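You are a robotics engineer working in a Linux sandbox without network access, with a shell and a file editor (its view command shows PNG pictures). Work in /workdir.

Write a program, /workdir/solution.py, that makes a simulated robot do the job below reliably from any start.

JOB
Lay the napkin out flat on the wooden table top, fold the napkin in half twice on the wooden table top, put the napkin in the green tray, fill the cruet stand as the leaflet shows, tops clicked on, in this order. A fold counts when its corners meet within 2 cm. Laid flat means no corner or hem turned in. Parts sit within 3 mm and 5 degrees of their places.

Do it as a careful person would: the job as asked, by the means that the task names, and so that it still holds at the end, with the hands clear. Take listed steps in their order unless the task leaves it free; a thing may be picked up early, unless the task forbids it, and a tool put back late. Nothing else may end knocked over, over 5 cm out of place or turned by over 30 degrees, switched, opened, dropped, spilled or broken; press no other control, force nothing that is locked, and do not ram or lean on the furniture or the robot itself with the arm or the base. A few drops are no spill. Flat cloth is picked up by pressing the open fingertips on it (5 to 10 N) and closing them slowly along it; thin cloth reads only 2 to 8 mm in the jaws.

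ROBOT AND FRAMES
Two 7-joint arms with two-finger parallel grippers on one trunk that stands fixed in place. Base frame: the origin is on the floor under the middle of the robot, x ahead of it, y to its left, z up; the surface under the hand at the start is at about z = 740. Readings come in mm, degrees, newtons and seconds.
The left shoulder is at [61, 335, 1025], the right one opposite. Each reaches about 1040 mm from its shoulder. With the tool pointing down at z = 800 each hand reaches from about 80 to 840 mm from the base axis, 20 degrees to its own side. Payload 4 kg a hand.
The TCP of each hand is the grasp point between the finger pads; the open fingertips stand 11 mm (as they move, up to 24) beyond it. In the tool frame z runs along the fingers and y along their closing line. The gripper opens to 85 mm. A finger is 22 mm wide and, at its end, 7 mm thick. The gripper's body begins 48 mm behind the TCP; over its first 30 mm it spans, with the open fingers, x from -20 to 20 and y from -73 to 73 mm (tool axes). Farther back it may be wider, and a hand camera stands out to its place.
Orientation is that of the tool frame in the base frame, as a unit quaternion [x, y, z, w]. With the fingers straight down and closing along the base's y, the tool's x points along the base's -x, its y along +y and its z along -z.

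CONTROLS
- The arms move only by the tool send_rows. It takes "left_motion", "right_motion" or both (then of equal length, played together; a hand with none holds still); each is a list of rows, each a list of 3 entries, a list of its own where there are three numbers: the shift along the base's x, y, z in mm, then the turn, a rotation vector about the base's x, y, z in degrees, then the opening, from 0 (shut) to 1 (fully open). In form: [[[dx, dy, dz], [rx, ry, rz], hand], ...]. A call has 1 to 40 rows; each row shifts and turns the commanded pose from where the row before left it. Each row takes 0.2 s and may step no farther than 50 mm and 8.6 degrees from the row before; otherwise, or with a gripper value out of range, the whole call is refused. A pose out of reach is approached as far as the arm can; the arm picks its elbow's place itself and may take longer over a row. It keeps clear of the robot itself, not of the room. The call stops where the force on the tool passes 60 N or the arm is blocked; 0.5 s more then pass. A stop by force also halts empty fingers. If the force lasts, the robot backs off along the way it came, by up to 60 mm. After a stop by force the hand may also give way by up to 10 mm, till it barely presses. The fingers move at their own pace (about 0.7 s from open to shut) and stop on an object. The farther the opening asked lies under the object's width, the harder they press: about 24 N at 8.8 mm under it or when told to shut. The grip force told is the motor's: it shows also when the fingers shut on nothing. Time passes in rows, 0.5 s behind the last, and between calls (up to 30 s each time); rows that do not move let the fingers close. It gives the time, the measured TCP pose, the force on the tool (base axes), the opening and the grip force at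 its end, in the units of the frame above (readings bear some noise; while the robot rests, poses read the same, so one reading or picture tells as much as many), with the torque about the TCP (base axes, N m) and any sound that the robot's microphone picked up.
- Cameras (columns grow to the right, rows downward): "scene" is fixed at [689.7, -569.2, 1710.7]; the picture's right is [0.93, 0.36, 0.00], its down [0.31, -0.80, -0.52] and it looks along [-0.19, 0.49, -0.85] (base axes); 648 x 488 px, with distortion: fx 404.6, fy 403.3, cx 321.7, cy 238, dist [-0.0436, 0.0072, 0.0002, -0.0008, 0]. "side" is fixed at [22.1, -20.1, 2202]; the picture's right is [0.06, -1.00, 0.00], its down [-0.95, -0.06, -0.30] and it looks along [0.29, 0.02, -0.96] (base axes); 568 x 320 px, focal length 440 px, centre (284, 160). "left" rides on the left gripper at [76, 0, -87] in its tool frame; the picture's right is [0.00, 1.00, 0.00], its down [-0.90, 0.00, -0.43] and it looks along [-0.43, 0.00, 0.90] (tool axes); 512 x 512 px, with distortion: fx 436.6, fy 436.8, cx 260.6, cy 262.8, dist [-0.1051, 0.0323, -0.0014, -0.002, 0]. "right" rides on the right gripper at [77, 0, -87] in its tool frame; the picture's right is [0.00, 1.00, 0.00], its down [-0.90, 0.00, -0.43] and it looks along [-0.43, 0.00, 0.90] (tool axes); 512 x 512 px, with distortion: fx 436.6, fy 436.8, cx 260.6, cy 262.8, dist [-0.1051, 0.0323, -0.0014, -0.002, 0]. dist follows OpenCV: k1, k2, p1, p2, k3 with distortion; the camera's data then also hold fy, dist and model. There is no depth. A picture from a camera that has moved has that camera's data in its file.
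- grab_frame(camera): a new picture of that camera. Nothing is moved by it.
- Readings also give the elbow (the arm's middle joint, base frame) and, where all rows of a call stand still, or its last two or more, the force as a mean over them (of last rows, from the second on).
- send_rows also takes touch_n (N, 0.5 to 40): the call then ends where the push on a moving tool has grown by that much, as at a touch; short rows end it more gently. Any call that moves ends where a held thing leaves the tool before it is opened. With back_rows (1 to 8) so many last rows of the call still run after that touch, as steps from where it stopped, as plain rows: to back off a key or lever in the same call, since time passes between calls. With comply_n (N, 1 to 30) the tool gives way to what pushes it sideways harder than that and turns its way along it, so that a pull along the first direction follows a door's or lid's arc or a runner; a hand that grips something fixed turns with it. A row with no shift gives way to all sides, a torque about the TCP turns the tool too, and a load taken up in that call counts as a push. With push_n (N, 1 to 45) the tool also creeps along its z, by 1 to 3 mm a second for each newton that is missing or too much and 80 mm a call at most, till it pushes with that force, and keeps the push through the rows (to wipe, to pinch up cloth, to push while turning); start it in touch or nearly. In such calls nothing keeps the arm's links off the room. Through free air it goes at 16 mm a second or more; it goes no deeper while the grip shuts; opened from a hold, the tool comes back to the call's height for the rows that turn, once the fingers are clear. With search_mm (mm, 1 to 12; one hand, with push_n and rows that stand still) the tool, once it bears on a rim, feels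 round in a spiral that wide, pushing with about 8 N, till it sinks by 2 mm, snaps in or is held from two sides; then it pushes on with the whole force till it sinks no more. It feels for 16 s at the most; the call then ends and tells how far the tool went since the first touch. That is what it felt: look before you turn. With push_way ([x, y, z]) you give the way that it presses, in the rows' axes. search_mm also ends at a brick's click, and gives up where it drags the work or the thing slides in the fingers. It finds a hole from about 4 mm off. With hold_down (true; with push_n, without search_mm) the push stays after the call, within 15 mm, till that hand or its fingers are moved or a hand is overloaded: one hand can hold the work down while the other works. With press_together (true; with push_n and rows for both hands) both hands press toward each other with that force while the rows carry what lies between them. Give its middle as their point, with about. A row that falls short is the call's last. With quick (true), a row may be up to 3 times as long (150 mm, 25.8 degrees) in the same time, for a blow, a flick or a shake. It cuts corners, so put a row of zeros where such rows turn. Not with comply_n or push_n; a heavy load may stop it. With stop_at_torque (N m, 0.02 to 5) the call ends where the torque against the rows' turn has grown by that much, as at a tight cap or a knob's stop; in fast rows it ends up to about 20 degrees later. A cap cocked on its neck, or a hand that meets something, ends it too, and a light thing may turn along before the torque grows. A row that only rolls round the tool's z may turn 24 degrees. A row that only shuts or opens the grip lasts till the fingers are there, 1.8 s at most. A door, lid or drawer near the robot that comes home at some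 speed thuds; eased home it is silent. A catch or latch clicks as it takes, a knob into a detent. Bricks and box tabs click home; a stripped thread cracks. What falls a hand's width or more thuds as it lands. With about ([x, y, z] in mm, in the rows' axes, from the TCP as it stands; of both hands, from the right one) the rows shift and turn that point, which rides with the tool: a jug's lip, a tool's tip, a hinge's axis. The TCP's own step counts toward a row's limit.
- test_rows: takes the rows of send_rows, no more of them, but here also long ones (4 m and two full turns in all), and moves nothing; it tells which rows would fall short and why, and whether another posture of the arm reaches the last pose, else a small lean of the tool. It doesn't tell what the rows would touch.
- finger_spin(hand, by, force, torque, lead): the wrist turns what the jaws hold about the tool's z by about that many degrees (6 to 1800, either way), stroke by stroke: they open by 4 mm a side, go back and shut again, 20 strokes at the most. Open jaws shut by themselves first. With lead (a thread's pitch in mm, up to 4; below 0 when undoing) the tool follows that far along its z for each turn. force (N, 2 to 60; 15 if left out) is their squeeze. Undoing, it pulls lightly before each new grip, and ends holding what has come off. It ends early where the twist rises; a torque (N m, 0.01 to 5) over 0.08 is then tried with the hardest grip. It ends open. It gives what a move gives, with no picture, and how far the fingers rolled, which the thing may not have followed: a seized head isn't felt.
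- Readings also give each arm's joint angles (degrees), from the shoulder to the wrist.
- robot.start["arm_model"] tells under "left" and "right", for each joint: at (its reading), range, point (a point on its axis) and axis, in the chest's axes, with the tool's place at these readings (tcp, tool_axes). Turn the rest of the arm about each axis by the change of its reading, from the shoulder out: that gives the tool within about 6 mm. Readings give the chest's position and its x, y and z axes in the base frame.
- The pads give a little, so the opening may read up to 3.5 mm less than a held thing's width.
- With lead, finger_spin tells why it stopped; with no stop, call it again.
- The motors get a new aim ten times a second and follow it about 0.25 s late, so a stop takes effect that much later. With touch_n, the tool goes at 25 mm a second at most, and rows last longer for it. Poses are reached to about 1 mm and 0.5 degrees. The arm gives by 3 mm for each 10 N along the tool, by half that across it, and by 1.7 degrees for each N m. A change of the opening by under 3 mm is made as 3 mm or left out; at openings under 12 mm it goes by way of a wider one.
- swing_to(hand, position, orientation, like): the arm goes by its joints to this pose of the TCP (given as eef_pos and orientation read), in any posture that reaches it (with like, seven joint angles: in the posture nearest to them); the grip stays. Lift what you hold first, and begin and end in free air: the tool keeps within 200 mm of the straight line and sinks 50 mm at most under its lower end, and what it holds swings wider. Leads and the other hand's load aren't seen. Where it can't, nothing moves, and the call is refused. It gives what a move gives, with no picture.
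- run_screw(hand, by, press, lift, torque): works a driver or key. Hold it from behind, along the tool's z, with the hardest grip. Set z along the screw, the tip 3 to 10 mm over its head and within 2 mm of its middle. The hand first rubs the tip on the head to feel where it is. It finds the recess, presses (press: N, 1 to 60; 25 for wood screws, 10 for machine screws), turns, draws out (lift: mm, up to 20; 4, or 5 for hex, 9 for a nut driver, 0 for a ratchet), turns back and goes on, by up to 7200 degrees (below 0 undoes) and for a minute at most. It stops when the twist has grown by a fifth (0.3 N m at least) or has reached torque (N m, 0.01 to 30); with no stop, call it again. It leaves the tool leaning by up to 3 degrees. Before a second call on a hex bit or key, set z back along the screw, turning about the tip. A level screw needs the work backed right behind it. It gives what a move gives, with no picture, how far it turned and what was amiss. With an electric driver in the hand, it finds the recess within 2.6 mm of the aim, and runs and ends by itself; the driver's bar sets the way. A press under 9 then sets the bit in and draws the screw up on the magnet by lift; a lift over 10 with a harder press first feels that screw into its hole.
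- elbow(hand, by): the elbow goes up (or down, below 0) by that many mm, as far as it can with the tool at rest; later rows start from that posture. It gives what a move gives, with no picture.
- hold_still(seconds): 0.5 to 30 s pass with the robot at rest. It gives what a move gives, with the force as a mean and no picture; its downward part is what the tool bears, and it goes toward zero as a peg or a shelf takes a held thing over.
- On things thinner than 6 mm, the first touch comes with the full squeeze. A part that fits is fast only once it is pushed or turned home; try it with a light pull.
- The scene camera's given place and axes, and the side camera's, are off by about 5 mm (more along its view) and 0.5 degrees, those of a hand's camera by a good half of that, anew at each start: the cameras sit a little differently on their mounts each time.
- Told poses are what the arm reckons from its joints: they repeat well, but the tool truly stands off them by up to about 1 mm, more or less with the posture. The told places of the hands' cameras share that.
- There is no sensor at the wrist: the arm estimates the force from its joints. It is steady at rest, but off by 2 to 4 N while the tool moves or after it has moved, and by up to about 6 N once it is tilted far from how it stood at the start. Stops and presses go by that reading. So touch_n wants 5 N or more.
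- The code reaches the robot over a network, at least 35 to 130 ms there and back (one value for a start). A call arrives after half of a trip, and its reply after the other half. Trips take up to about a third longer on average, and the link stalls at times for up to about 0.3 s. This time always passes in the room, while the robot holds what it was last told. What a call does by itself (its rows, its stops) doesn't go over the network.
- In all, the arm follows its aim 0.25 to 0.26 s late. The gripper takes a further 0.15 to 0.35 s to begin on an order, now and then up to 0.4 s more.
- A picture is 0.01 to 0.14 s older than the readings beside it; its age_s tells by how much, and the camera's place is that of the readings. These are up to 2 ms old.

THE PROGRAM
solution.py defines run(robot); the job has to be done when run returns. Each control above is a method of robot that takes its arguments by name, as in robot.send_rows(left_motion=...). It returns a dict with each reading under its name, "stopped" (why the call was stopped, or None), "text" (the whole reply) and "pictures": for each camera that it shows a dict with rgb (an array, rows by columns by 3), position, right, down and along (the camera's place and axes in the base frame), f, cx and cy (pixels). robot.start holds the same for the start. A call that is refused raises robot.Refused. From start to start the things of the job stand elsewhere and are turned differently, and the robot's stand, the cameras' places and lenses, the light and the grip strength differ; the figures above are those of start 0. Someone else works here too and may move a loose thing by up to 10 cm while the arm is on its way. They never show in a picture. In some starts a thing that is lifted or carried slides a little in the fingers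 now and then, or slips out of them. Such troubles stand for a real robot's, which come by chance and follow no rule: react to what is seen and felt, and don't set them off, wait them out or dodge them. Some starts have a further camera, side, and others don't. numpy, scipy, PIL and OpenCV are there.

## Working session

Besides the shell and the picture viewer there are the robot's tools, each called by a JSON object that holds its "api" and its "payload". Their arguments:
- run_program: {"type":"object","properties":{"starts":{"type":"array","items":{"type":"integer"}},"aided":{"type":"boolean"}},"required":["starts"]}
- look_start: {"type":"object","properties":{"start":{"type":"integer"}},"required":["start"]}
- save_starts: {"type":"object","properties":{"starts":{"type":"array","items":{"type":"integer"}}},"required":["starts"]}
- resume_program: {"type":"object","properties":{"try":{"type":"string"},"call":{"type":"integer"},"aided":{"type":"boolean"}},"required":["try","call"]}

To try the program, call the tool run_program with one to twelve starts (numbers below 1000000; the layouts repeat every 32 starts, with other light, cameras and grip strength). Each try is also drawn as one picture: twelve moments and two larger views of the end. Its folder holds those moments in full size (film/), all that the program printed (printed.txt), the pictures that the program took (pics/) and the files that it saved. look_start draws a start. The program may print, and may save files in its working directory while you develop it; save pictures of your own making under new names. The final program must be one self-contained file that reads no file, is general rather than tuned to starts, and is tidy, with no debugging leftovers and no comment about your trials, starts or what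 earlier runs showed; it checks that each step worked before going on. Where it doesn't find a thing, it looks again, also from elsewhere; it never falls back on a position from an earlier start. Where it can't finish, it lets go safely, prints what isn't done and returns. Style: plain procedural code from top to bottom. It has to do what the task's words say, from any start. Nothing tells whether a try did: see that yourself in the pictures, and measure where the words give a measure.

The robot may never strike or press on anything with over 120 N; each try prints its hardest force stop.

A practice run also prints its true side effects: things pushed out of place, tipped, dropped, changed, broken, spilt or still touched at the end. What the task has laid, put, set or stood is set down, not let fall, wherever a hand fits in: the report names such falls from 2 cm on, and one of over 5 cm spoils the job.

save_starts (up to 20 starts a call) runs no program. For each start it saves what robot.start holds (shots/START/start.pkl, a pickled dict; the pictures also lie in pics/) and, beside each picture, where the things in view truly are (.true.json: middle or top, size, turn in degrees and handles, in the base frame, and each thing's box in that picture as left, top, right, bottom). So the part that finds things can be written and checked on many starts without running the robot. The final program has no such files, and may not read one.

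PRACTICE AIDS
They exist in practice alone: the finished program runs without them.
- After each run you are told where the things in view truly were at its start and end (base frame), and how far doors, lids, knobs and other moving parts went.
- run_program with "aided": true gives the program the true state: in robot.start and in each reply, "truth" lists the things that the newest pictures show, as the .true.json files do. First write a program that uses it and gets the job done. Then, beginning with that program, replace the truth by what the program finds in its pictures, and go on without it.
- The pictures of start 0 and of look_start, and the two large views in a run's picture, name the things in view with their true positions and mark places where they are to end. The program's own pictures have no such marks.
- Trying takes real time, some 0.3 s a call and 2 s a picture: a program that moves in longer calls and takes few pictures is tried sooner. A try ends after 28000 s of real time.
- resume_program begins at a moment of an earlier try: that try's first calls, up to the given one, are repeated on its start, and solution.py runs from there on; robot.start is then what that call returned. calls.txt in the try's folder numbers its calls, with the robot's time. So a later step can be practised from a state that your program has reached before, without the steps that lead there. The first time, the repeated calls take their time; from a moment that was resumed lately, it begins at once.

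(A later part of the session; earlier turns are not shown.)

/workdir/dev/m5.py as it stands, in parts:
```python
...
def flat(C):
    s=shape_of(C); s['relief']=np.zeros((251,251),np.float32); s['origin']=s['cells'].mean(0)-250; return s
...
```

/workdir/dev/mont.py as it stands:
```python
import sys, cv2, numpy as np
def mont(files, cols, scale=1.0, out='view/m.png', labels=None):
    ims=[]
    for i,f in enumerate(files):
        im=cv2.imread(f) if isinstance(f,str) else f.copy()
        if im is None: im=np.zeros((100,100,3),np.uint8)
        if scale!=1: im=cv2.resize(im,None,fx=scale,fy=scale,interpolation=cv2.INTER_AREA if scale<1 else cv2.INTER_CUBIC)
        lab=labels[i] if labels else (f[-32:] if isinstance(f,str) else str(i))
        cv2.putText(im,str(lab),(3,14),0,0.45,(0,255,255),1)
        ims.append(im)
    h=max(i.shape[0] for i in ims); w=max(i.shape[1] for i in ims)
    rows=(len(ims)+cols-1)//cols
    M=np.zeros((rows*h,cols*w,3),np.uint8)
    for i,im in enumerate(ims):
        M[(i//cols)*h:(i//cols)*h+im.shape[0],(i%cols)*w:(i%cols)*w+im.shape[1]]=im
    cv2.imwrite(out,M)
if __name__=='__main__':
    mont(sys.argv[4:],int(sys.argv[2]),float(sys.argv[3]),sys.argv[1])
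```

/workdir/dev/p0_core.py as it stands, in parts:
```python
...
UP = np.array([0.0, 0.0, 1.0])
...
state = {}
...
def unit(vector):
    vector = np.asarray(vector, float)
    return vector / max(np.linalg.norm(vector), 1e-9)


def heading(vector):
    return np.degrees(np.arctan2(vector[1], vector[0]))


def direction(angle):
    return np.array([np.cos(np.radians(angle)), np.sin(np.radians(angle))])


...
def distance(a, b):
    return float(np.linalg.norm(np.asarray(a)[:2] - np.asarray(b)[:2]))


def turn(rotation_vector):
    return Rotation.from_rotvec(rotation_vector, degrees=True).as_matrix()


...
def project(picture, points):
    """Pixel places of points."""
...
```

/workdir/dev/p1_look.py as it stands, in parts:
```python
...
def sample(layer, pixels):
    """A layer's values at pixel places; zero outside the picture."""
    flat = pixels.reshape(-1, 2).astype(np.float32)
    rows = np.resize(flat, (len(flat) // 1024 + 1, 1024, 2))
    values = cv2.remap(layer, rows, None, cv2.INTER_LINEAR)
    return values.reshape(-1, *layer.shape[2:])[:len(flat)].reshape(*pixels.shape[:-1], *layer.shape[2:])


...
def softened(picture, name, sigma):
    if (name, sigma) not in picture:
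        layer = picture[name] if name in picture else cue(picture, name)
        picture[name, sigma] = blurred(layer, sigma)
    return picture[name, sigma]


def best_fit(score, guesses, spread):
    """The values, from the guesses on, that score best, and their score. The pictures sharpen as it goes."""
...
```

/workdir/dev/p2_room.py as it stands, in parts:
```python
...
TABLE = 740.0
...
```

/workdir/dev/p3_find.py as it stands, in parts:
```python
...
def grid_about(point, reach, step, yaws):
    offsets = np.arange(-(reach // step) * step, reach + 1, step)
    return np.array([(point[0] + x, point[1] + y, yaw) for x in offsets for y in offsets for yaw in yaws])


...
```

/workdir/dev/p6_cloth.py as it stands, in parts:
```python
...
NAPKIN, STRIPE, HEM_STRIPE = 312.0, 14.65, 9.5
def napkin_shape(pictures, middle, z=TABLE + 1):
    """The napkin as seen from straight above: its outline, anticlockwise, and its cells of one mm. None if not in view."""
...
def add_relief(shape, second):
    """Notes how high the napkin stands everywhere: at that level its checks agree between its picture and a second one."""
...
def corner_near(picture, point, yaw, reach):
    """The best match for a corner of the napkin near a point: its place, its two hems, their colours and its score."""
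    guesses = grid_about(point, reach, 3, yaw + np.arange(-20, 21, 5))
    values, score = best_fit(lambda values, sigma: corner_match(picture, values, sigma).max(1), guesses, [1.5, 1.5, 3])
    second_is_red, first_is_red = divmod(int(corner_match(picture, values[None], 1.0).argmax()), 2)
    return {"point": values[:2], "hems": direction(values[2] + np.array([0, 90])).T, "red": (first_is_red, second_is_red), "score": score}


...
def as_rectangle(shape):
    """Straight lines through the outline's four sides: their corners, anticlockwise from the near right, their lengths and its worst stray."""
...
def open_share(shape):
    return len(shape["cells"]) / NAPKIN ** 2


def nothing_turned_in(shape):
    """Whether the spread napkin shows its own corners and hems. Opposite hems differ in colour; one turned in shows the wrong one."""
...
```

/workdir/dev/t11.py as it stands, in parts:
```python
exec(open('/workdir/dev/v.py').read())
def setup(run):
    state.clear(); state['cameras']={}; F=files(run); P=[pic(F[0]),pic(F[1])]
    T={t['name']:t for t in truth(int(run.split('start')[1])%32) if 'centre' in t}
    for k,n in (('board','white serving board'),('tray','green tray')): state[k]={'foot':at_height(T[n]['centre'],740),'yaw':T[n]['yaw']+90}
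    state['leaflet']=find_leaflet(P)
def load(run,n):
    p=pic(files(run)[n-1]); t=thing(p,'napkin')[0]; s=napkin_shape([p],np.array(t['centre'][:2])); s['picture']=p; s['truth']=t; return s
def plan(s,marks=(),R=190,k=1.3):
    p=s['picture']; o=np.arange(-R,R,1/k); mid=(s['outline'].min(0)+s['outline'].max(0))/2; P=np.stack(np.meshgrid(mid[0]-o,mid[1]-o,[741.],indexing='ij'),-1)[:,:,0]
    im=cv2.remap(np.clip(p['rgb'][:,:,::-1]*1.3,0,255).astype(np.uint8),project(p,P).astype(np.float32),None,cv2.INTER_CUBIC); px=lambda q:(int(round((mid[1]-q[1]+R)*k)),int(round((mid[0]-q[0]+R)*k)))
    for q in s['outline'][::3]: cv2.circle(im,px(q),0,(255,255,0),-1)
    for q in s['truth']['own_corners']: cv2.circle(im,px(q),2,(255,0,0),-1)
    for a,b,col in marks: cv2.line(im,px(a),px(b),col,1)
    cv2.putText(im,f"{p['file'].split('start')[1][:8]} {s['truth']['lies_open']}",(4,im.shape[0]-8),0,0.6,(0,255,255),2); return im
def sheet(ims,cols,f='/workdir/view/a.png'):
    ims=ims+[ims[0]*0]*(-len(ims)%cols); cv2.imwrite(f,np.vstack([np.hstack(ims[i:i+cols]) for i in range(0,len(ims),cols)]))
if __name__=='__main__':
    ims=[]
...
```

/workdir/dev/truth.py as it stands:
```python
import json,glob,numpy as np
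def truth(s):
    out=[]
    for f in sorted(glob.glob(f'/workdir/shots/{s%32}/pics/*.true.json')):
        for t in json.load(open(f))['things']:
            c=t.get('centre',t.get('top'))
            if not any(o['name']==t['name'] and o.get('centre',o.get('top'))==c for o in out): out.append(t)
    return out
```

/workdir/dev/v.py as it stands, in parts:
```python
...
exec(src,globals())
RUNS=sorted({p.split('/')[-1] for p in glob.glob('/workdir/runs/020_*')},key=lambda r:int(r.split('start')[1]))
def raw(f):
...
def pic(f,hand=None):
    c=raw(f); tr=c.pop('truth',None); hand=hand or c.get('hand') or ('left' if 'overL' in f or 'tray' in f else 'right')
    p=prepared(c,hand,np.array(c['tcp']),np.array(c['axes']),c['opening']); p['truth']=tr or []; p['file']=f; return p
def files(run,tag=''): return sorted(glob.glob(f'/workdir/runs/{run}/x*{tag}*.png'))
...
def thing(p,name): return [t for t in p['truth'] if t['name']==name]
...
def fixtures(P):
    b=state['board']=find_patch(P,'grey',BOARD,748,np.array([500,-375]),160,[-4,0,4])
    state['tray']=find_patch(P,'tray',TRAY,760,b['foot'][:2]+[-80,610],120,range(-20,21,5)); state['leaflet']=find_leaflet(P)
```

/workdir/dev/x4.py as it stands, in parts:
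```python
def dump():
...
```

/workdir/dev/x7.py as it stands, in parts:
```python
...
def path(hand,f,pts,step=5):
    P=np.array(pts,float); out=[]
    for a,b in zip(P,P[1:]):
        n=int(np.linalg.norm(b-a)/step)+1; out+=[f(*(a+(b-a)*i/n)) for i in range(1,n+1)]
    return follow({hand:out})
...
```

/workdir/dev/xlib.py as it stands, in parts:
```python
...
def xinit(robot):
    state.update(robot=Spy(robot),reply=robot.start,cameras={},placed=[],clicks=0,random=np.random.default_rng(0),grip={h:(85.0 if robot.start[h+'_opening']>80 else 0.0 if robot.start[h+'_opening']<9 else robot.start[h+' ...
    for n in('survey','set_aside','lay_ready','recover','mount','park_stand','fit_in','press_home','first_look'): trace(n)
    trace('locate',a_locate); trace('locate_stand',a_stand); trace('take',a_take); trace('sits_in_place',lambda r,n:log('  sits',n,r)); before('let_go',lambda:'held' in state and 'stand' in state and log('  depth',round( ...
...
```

```bash
cd /workdir; cat dev/t11.py; cat > dev/t18.py <<'E'
import sys; sys.path.insert(0,'/workdir/dev')
exec(open('/workdir/dev/v.py').read())
import re,os,pickle
def shapes(run,lo=0.0,hi=2.0):
    "yields (tag, shape with relief, truth) for each lay_flat look of a run"
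    P=[pic(f) for f in files(run)[:4] if 'first_look' in f or 'survey' in f]
    state.clear(); state['cameras']={}; P=[pic(f) for f in files(run)[:4] if 'first_look' in f or 'survey' in f]; fixtures(P); state['random']=np.random.default_rng(0)
    for h in sorted(glob.glob(f'/workdir/runs/{run}/h*.png')):
        n=int(h[-7:-4]); p=pic(files(run)[n-1]); T=thing(p,'napkin')
        if not T or not lo<T[0]['lies_open']<hi: continue
        s=napkin_shape([p],np.array(T[0]['own_corners'])[:,:2].mean(0)); s['picture']=p; add_relief(s,pic(files(run)[n])); yield f'{run[-3:]}n{n}',s,T[0]
def plan_im(s,c,half,size,z=742.):
    p=s['picture']; o=np.linspace(-half,half,size); P=np.stack(np.meshgrid(c[0]-o,c[1]-o,[z],indexing='ij'),-1)[:,:,0]
    im=cv2.remap(p['rgb'][:,:,::-1].copy(),project(p,P).astype(np.float32),None,cv2.INTER_CUBIC); im=np.clip(im*(230/np.percentile(im,98)),0,255).astype(np.uint8)
    h=cv2.applyColorMap(np.clip((sample(s['relief'],(P[...,:2]-s['origin'])[...,::-1]/2)+2)*12,0,255).astype(np.uint8),cv2.COLORMAP_TURBO)
    px=lambda q:(int(round((c[1]-q[1]+half)*size/2/half)),int(round((c[0]-q[0]+half)*size/2/half)))
    for q in s['outline'][::3]: cv2.circle(h,px(q),0,(255,255,255),-1)
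    return im,h,px
if __name__=='__main__':
    out=[]
    for run in sorted(glob.glob('/workdir/runs/'+sys.argv[1]+'_start*')):
        run=run.split('/')[-1]
        for tag,s,T in shapes(run,0.88):
            rough,sides,stray=as_rectangle(s); C=np.array(T['own_corners'])
            cs=[corner_near(s['picture'],a,heading(b-a),9) for a,b in zip(rough,np.roll(rough,-1,axis=0))]
            print(tag,f'{open_share(s):.3f}',T['lies_open'],nothing_turned_in(s),sides.round(),end=' ')
            for r,c in zip(rough,cs):
                k=np.argmin(np.linalg.norm(C[:,:2]-r,axis=1)); d=unit(r-rough.mean(0)); gap=np.linalg.norm(s['outline']-r,axis=1).min()
                print(f"| {k} g{gap:.0f} s{c['score']:.2f} {c['red'][0]}{c['red'][1]} t{distance(C[k],r):.0f},z{C[k][2]-740:.0f}",end=' ')
                if gap>6 or c['score']<0.45 or distance(C[k],r)>8:
                    im,h,px=plan_im(s,r-d*35,60,170); cv2.circle(im,px(C[k]),2,(255,0,0),-1); cv2.circle(im,px(r),2,(0,255,0),-1); cv2.putText(im,f"{tag} c{k}",(2,12),0,0.45,(0,255,255),1); cv2.putText(im,f"g{gap:.0f} s{c['score']:.2f} z{C[k][2]-740:.0f}",(2,166),0,0.45,(0,255,255),1); out.append(np.vstack([im,h]))
            print()
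    n=11; out+=[out[0]*0]*(-len(out)%n); cv2.imwrite('/workdir/view/a.png',np.vstack([np.hstack(out[i:i+n]) for i in range(0,len(out),n)]))
E
time python3 dev/t18.py 063
```

```text
exec(open('/workdir/dev/v.py').read())
def setup(run):
    state.clear(); state['cameras']={}; F=files(run); P=[pic(F[0]),pic(F[1])]
    T={t['name']:t for t in truth(int(run.split('start')[1])%32) if 'centre' in t}
    for k,n in (('board','white serving board'),('tray','green tray')): state[k]={'foot':at_height(T[n]['centre'],740),'yaw':T[n]['yaw']+90}
    state['leaflet']=find_leaflet(P)
def load(run,n):
    p=pic(files(run)[n-1]); t=thing(p,'napkin')[0]; s=napkin_shape([p],np.array(t['centre'][:2])); s['picture']=p; s['truth']=t; return s
def plan(s,marks=(),R=190,k=1.3):
    p=s['picture']; o=np.arange(-R,R,1/k); mid=(s['outline'].min(0)+s['outline'].max(0))/2; P=np.stack(np.meshgrid(mid[0]-o,mid[1]-o,[741.],indexing='ij'),-1)[:,:,0]
    im=cv2.remap(np.clip(p['rgb'][:,:,::-1]*1.3,0,255).astype(np.uint8),project(p,P).astype(np.float32),None,cv2.INTER_CUBIC); px=lambda q:(int(round((mid[1]-q[1]+R)*k)),int(round((mid[0]-q[0]+R)*k)))
    for q in s['outline'][::3]: cv2.circle(im,px(q),0,(255,255,0),-1)
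    for q in s['truth']['own_corners']: cv2.circle(im,px(q),2,(255,0,0),-1)
    for a,b,col in marks: cv2.line(im,px(a),px(b),col,1)
    cv2.putText(im,f"{p['file'].split('start')[1][:8]} {s['truth']['lies_open']}",(4,im.shape[0]-8),0,0.6,(0,255,255),2); return im
def sheet(ims,cols,f='/workdir/view/a.png'):
    ims=ims+[ims[0]*0]*(-len(ims)%cols); cv2.imwrite(f,np.vstack([np.hstack(ims[i:i+cols]) for i in range(0,len(ims),cols)]))
if __name__=='__main__':
    ims=[]
    for run,ns in (('96',(12,19,23)),('103',(18,23)),('100',(13,)),('122',(12,))):
        run='037_start'+run; setup(run)
        for n in ns:
            try: s=load(run,n)
            except Exception as e: print(run,n,e); continue
            c=as_rectangle(s)[0]; ims.append(plan(s,[(a,b,(0,255,0)) for a,b in zip(c,np.roll(c,1,0))]))
            C=np.array(s['truth']['own_corners']); print(run,n,[round(distance(a,b)) for a,b in zip(C,np.roll(C,1,0))],round(len(s['cells'])/312**2,3),s['truth']['lies_open'])
    sheet(ims,4)Traceback (most recent call last):
  File "/workdir/dev/t18.py", line 23, in <module>
    for tag,s,T in shapes(run,0.88):
                   ~~~~~~^^^^^^^^^^
  File "/workdir/dev/t18.py", line 6, in shapes
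    P=[pic(f) for f in files(run)[:4] if 'first_look' in f or 'survey' in f]
       ~~~^^^
  File "<string>", line 9, in pic
  File "<string>", line 303, in prepared
KeyError: 'cameras'

real	0m0.521s
user	0m0.660s
sys	0m0.052s
```

View /workdir/view/a.png

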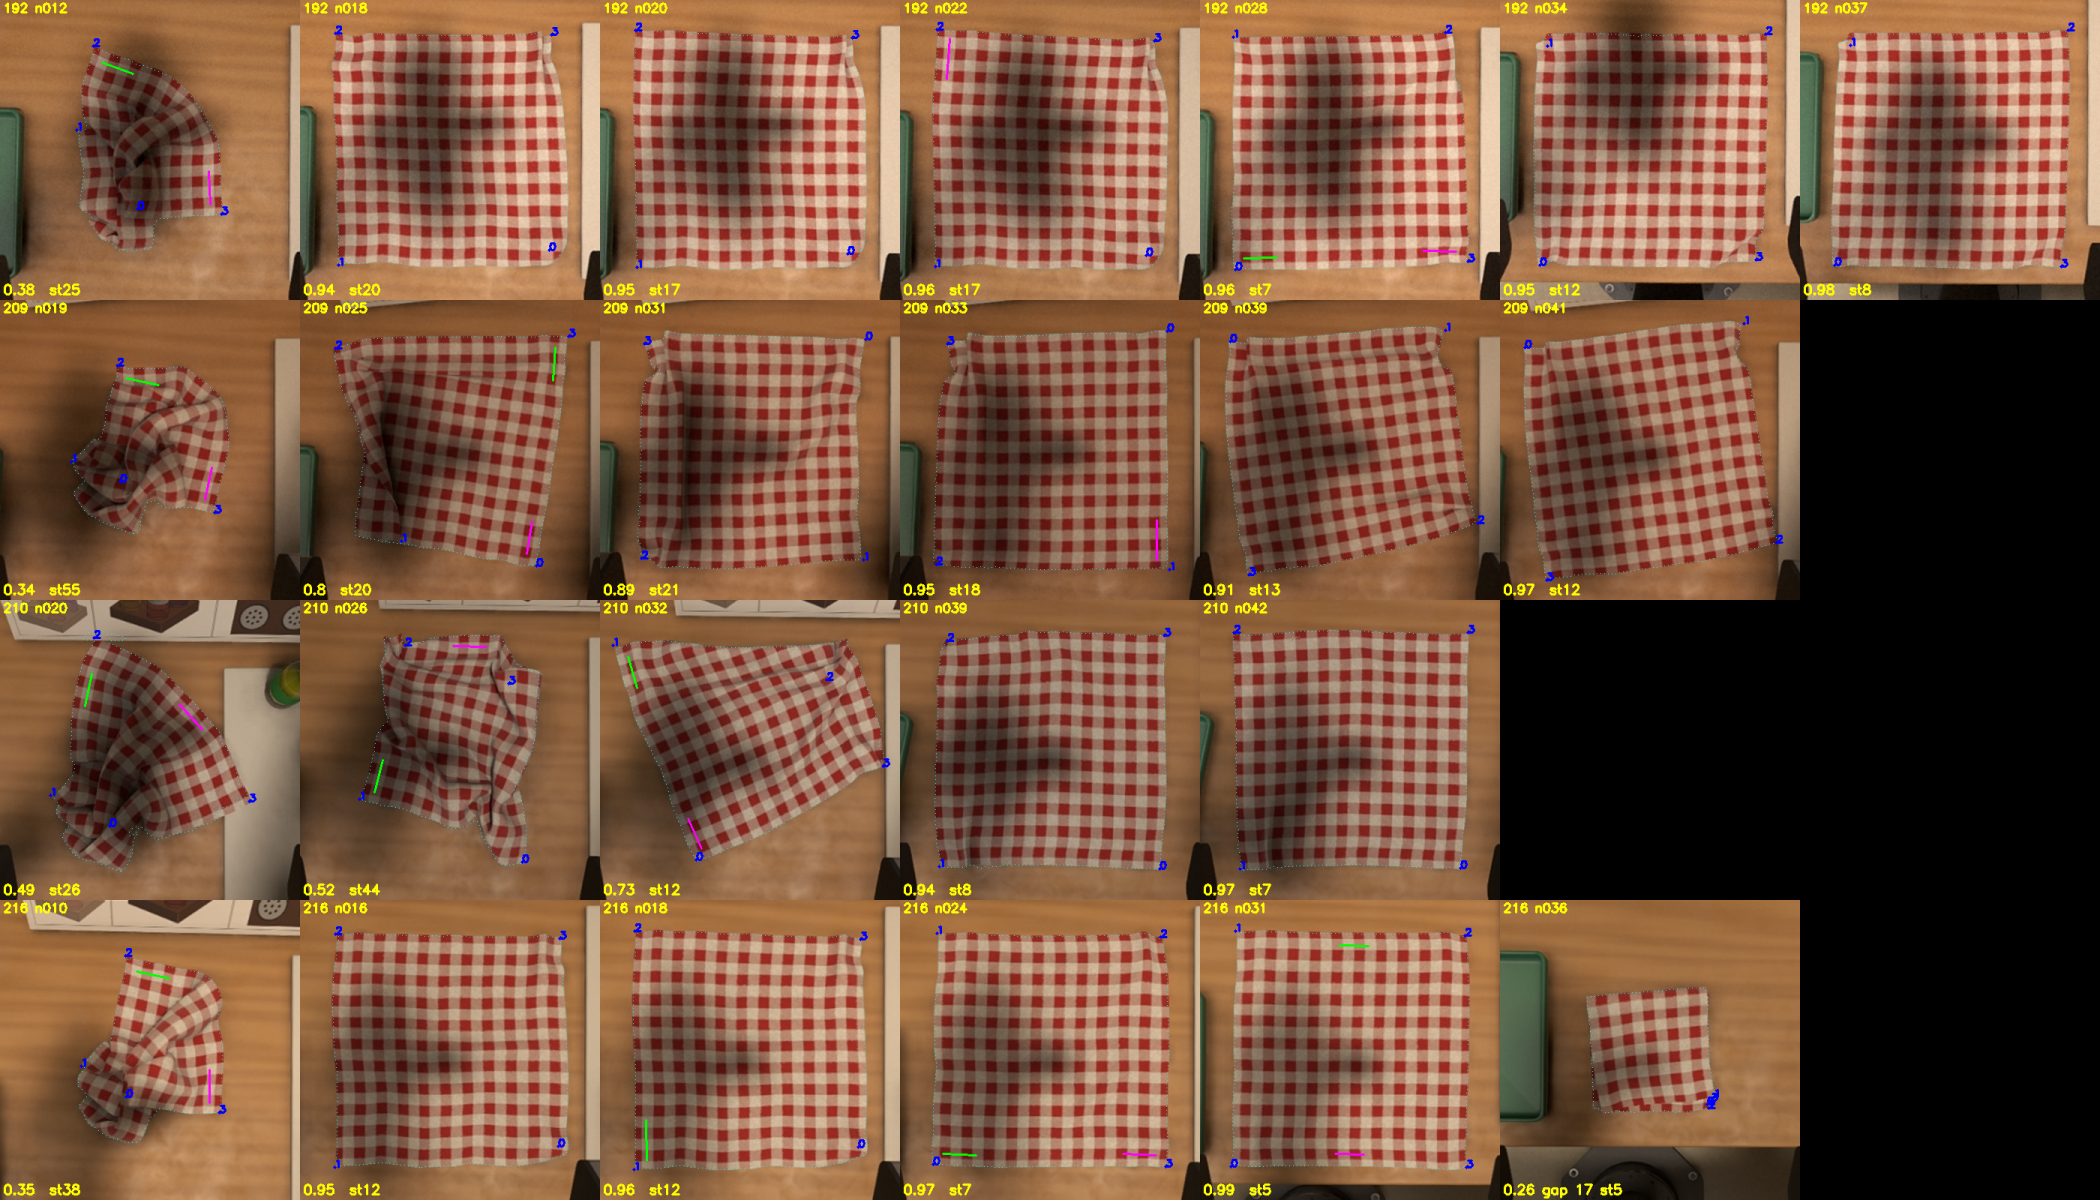

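```bash
cd /workdir; sed -i '2s/.*/_m=__name__; __name__="x"; exec(open("\/workdir\/dev\/t11.py").read()); __name__=_m/; 6d' dev/t18.py; sed -i "s/    state.clear(); state\['cameras'\]={}; P=.*/    setup(run); state['random']=np.random.default_rng(0)/" dev/t18.py; time python3 dev/t18.py 063
```

```text
192n18 0.952 0.94 False [310. 298. 304. 310.] | 0 g23 s0.28 10 t38,z1 | 3 g13 s0.30 10 t7,z1 | 2 g6 s0.47 11 t4,z1 | 1 g0 s0.78 01 t3,z1 
192n20 0.968 0.95 False [304. 306. 315. 306.] | 0 g17 s0.33 10 t31,z1 | 3 g17 s0.34 10 t15,z1 | 2 g4 s0.71 11 t1,z1 | 1 g2 s0.77 01 t1,z1 
192n22 0.968 0.96 False [303. 312. 312. 306.] | 0 g16 s0.30 10 t31,z0 | 3 g18 s0.33 10 t17,z1 | 2 g7 s0.73 11 t5,z1 | 1 g2 s0.77 01 t3,z1 
192n28 0.970 0.96 False [305. 297. 310. 317.] | 3 g6 s0.50 10 t5,z6 | 2 g8 s0.69 10 t17,z1 | 1 g1 s0.55 01 t3,z1 | 0 g5 s0.83 00 t4,z1 
192n34 0.966 0.95 False [307. 310. 308. 305.] | 3 g13 s0.12 10 t12,z9 | 2 g4 s0.53 11 t4,z5 | 1 g13 s0.47 00 t22,z1 | 0 g7 s0.30 00 t9,z2 
192n37 0.989 0.98 False [315. 308. 308. 311.] | 3 g7 s0.52 10 t5,z8 | 2 g5 s0.57 11 t6,z1 | 1 g11 s0.47 00 t20,z1 | 0 g5 s0.67 00 t6,z1 
194n21 0.912 0.89 False [303. 314. 299. 283.] | 1 g13 s0.21 00 t29,z1 | 0 g6 s0.84 00 t5,z1 | 3 g26 s0.28 00 t45,z1 | 2 g13 s0.12 01 t19,z10 
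194n24 0.947 0.92 False [315. 311. 302. 294.] | 1 g13 s0.48 00 t30,z1 | 0 g5 s0.86 00 t2,z1 | 3 g25 s0.28 00 t44,z1 | 2 g14 s0.12 01 t15,z10 
194n27 0.966 0.94 False [310. 308. 300. 314.] | 1 g15 s0.60 00 t31,z1 | 0 g3 s0.86 00 t3,z1 | 3 g25 s0.31 11 t45,z1 | 2 g6 s0.27 11 t8,z4 
197n15 0.927 0.92 False [312. 275. 309. 316.] | 0 g15 s0.80 00 t8,z1 | 3 g15 s0.34 10 t25,z1 | 2 g7 s0.34 01 t5,z3 | 1 g1 s0.72 01 t2,z1 
197n17 0.940 0.92 False [309. 278. 316. 316.] | 0 g18 s0.81 00 t8,z1 | 3 g14 s0.37 10 t24,z1 | 2 g7 s0.41 11 t5,z2 | 1 g1 s0.78 01 t2,z1 
197n23 0.976 0.96 True [302. 303. 310. 317.] | 3 g7 s0.59 10 t5,z1 | 2 g5 s0.35 11 t3,z2 | 1 g2 s0.44 01 t5,z2 | 0 g7 s0.81 00 t7,z1 
204n36 0.949 0.93 False [303. 287. 319. 314.] | 3 g3 s0.72 10 t2,z4 | 2 g5 s0.48 11 t5,z2 | 1 g29 s0.14 01 t45,z4 | 0 g10 s0.65 00 t9,z1 
204n38 0.979 0.96 False [312. 300. 313. 315.] | 3 g2 s0.77 10 t2,z5 | 2 g2 s0.56 11 t1,z4 | 1 g29 s0.14 01 t46,z3 | 0 g6 s0.67 00 t6,z1 
206n16 0.977 0.98 True [311. 305. 311. 306.] | 0 g9 s0.66 00 t10,z13 | 3 g2 s0.68 10 t5,z1 | 2 g9 s0.46 11 t7,z1 | 1 g1 s0.77 01 t5,z1 
208n26 0.954 0.96 False [311. 289. 308. 315.] | 3 g4 s0.71 10 t2,z1 | 2 g14 s0.38 11 t10,z1 | 1 g10 s0.18 11 t11,z1 | 0 g6 s0.77 00 t4,z1 
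208n33 0.988 0.98 True [315. 311. 311. 305.] | 3 g5 s0.42 10 t1,z1 | 2 g9 s0.48 11 t4,z1 | 1 g2 s0.68 01 t0,z3 | 0 g4 s0.70 00 t2,z1 
209n31 0.905 0.89 False [297. 283. 316. 295.] | 1 g2 s0.77 01 t8,z1 | 0 g0 s0.56 00 t10,z1 | 3 g13 s0.43 10 t15,z1 | 2 g21 s0.11 11 t17,z12 
209n33 0.974 0.95 False [318. 297. 306. 314.] | 1 g4 s0.77 01 t2,z1 | 0 g1 s0.76 00 t3,z1 | 3 g12 s0.43 10 t10,z1 | 2 g6 s0.43 11 t6,z10 
209n39 0.926 0.91 False [279. 298. 316. 316.] | 2 g11 s0.46 11 t12,z4 | 1 g8 s0.36 01 t8,z1 | 0 g13 s0.48 00 t15,z2 | 3 g12 s0.68 10 t10,z2 
209n41 0.977 0.97 False [312. 296. 315. 316.] | 2 g8 s0.45 11 t8,z7 | 1 g7 s0.42 01 t10,z1 | 0 g9 s0.49 00 t10,z2 | 3 g8 s0.69 10 t7,z2 
210n39 0.963 0.94 False [314. 300. 303. 309.] | 0 g7 s0.81 00 t8,z1 | 3 g6 s0.86 10 t4,z6 | 2 g11 s0.42 11 t12,z14 | 1 g9 s0.47 01 t7,z1 
210n42 0.986 0.97 False [310. 311. 314. 302.] | 0 g5 s0.78 00 t6,z1 | 3 g2 s0.85 10 t2,z4 | 2 g5 s0.71 11 t3,z10 | 1 g4 s0.55 01 t4,z1 
216n16 0.965 0.95 False [303. 308. 308. 308.] | 0 g15 s0.49 01 t29,z1 | 3 g4 s0.31 10 t3,z1 | 2 g10 s0.53 11 t6,z1 | 1 g1 s0.80 01 t5,z1 
216n18 0.977 0.96 False [303. 304. 317. 309.] | 0 g15 s0.50 01 t28,z1 | 3 g3 s0.31 10 t0,z1 | 2 g7 s0.56 11 t2,z1 | 1 g1 s0.79 01 t2,z1 
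216n24 0.983 0.97 False [308. 307. 308. 314.] | 3 g3 s0.70 10 t2,z2 | 2 g10 s0.22 10 t10,z2 | 1 g2 s0.74 01 t3,z1 | 0 g6 s0.76 00 t4,z1 
216n31 0.996 0.99 True [311. 309. 310. 312.] | 3 g2 s0.72 10 t2,z1 | 2 g7 s0.39 11 t6,z1 | 1 g3 s0.73 01 t2,z1 | 0 g0 s0.77 00 t3,z1 
real	0m31.203s
user	0m30.495s
sys	0m1.171s
```

View /workdir/view/a.png

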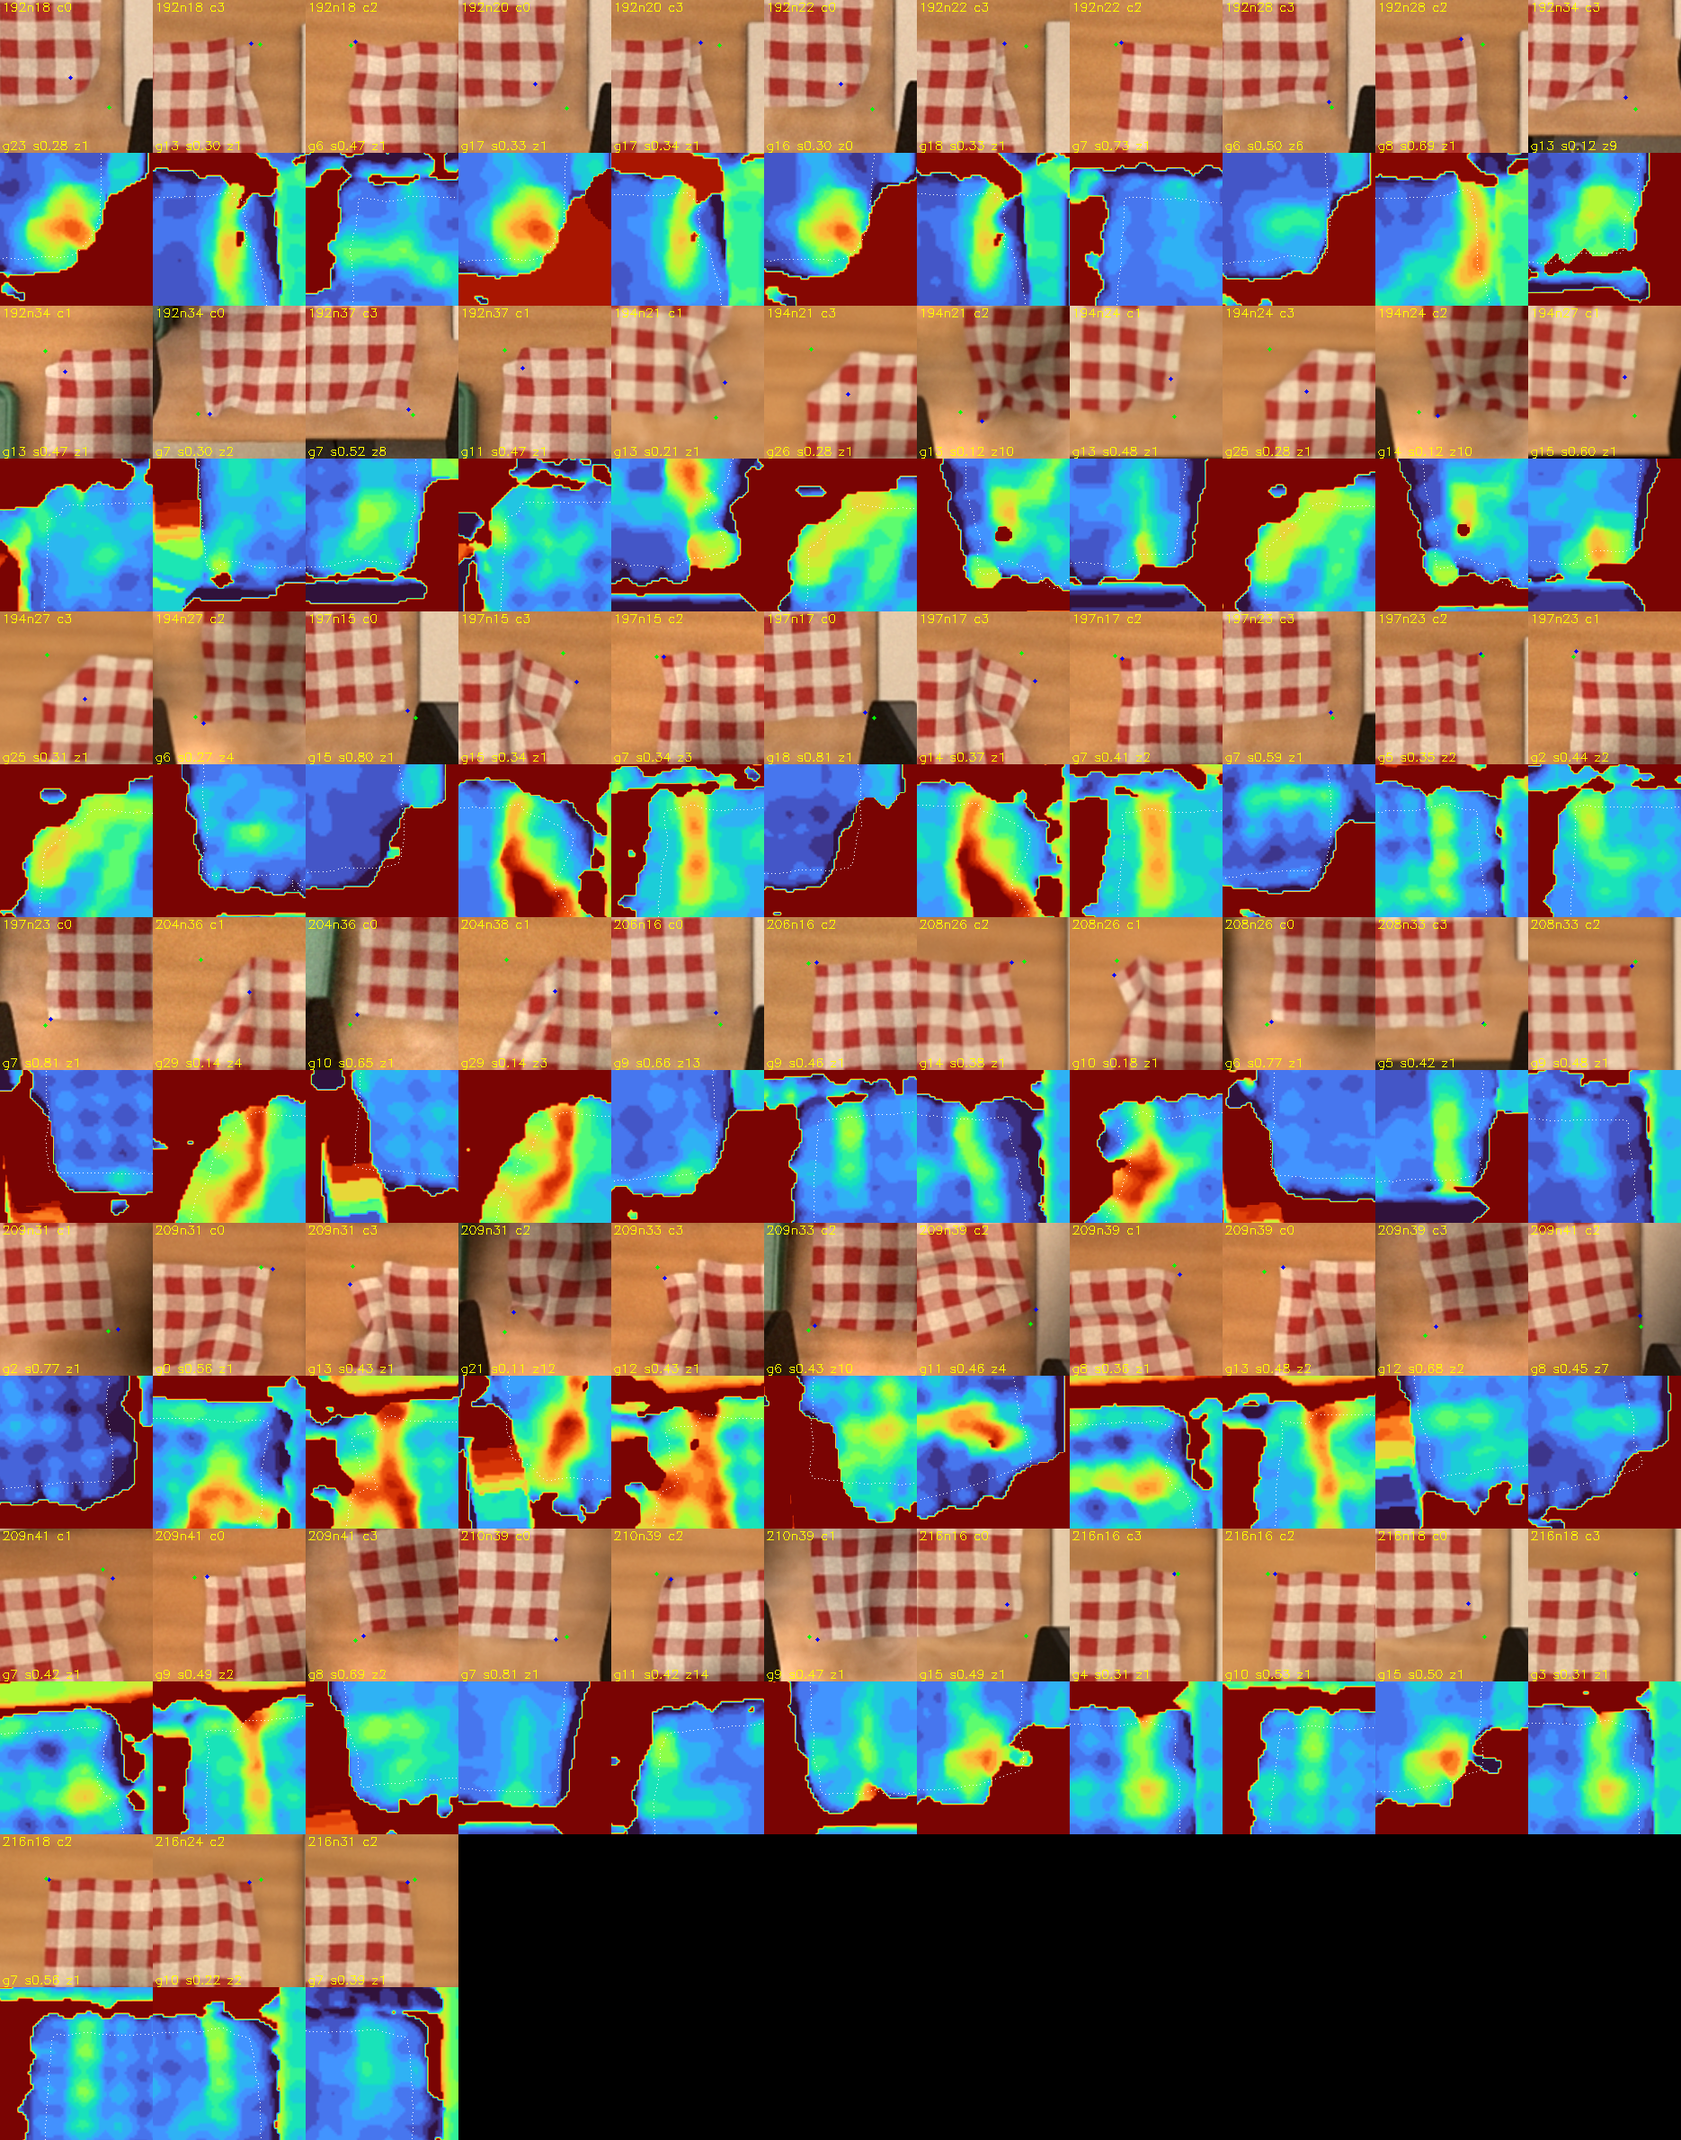

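```bash
cd /workdir; cat > dev/t19.py <<'E'
import sys; sys.path.insert(0,'/workdir/dev')
__name__='x'; exec(open('/workdir/dev/t18.py').read())
from multiprocessing import Pool
def one(run):
    out=[]
    try: setup(run)
    except Exception as e: return out
    for f in sorted(glob.glob(f'/workdir/runs/{run}/n*.png')):
        n=int(f[-7:-4]); c=raw(files(run)[n-1]); T=[t for t in c['truth'] if t['name']=='napkin']
        if not T or T[0]['lies_open']<0.88: continue
        s=load(run,n); out.append((f'{run[:3]}_{run.split("start")[1]}n{n}',{k:(v if k!='picture' else {a:b for a,b in v.items() if isinstance(a,str) and a not in('edges',)}) for k,v in s.items()},T[0]))
    return out
runs=[r.split('/')[-1] for b in sys.argv[1:] for r in sorted(glob.glob(f'/workdir/runs/{b}_start*'))]
import os; print(os.cpu_count())
D=sum(map(one,runs),[]); pickle.dump(D,open('/tmp/flat.pkl','wb')); print(len(D))
E
time python3 dev/t19.py 037 038 063
```

```text
2
122
real	0m39.417s
user	0m34.133s
sys	0m5.933s
```

```bash
cd /workdir; cat > dev/t20.py <<'E'
import sys; sys.path.insert(0,'/workdir/dev')
__name__='x'; exec(open('/workdir/dev/t18.py').read())
D=pickle.load(open('/tmp/flat.pkl','rb'))
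def match(picture,values,sigma,size=24):
    steps=np.arange(2.0,size,2.5)
    patch=np.stack(np.meshgrid(steps,steps,indexing="ij"),-1).reshape(-1,2)
    stripes=np.floor((patch-HEM_STRIPE)/STRIPE)
    patterns=np.array([np.array([0.0,0.4,1.0])[((stripes+1+reds)%2).sum(1).astype(int)] for reds in ((0,0),(0,1),(1,0),(1,1))])
    st=steps[steps<18]
    hems=[np.vstack([np.c_[st,0*st+side],np.c_[0*st+side,st]]) for side in (2.0,-2.0)]
    frames=turn(np.outer(values[:,2],-UP))[:,:2]
    redness,inside,outside=(sample(softened(picture,name,sigma/2),project(picture,np.c_[values[:,:2],0*values[:,0]+TABLE+2][:,None]+points@frames)) for name,points in(("redness",patch),("cloth",hems[0]),("cloth",hems[1])))
    redness,patterns=(l-l.mean(1,keepdims=True) for l in(redness,patterns))
    like=redness@patterns.T/np.outer(np.linalg.norm(redness,axis=1)+0.1,np.linalg.norm(patterns,axis=1))
    return like*np.maximum((inside-outside).mean(1,keepdims=True),0)
rows=[]
for tag,s,T in D:
    rough,sides,stray=as_rectangle(s); C=np.array(T['own_corners']); F=[]
    for r,a in zip(rough,np.roll(rough,-1,axis=0)):
        d=unit(r-rough.mean(0)); tip=s['outline'][np.argmin(np.linalg.norm(s['outline']-r-d*10,axis=1))]
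        F.append([best_fit(lambda v,g:match(s['picture'],v,g)[:,c],grid_about(tip,12,3,heading(a-r)+np.arange(-20,21,10)),[1.5,1.5,3]) for c in range(4)])
    # colour index = 2*second+first
    def idx(h): return [2*h[k-1]+h[k] for k in range(4)]
    h=max(((a,b,1-a,1-b) for a in(0,1) for b in(0,1)),key=lambda h:sum(F[k][c][1] for k,c in enumerate(idx(h))))
    for k,c in enumerate(idx(h)):
        r=rough[k]; j=np.argmin(np.linalg.norm(C[:,:2]-r,axis=1)); v,sc=F[k][c]
        deep=cv2.pointPolygonTest(s['outline'].astype(np.float32),C[j,:2].tolist(),True); gap=np.linalg.norm(s['outline']-r,axis=1).min()
        rows.append((sc,deep,distance(v,C[j]),gap,C[j][2]-740,tag,j,v,r))
pickle.dump(rows,open('/tmp/rows.pkl','wb'))
A=np.array([r[:5] for r in rows]); bad=(A[:,1]>4)|(A[:,2]>12)
print(len(A),bad.sum()); b=np.arange(0,1,0.05)
print(b); print('good',np.histogram(A[~bad,0],b)[0]); print('bad ',np.histogram(A[bad,0],b)[0])
E
time python3 dev/t20.py
```

```text
488 90
[0.  0.1 0.1 0.2 0.2 0.2 0.3 0.4 0.4 0.5 0.5 0.6 0.6 0.7 0.7 0.8 0.8 0.9 0.9 1. ]
good [ 0  0  0  0  0  2  3  9 14  6 13 17 36 50 70 83 84 11  0]
bad  [ 0  0  0  1  3  0  6 16 29 11  9  2  3  4  3  2  1  0  0]
real	0m24.076s
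user	0m22.064s
sys	0m2.147s
```

```bash
cd /workdir; cat > dev/t21.py <<'E'
import sys; sys.path.insert(0,'/workdir/dev')
__name__='x'; exec(open('/workdir/dev/t18.py').read())
D={t:(s,T) for t,s,T in pickle.load(open('/tmp/flat.pkl','rb'))}; rows=pickle.load(open('/tmp/rows.pkl','rb')); out=[]; seen=set()
for sc,deep,off,gap,z,tag,j,v,r in sorted(rows,key=lambda r:r[0]):
    bad=deep>4 or off>12
    if not(sc<0.55 or bad): continue
    s,T=D[tag]; C=np.array(T['own_corners']); key=(tag.split('n')[0],j,tuple((C[j,:2]/25).round()))
    if key in seen: continue
    seen.add(key); s['relief']=np.zeros((5,5),np.float32); s['origin']=np.zeros(2)
    im,h,px=plan_im(s,r-unit(r-s['cells'].mean(0))*28,42,140); cv2.circle(im,px(C[j]),2,(255,0,0),-1)
    for a in(0,90): cv2.line(im,px(v[:2]),px(v[:2]+20*direction(v[2]+a)),(0,255,0),1)
    cv2.putText(im,f"{tag} c{j}",(2,12),0,0.4,(0,255,255),1); cv2.putText(im,f"g{gap:.0f} s{sc:.2f} z{z:.0f}",(2,136),0,0.45,(0,0,255) if bad else (0,255,255),1); out.append(im)
n=13; out+=[out[0]*0]*(-len(out)%n); cv2.imwrite('/workdir/view/a.png',np.vstack([np.hstack(out[i:i+n]) for i in range(0,len(out),n)]))
E
python3 dev/t21.py
```

```text
(no output)
```

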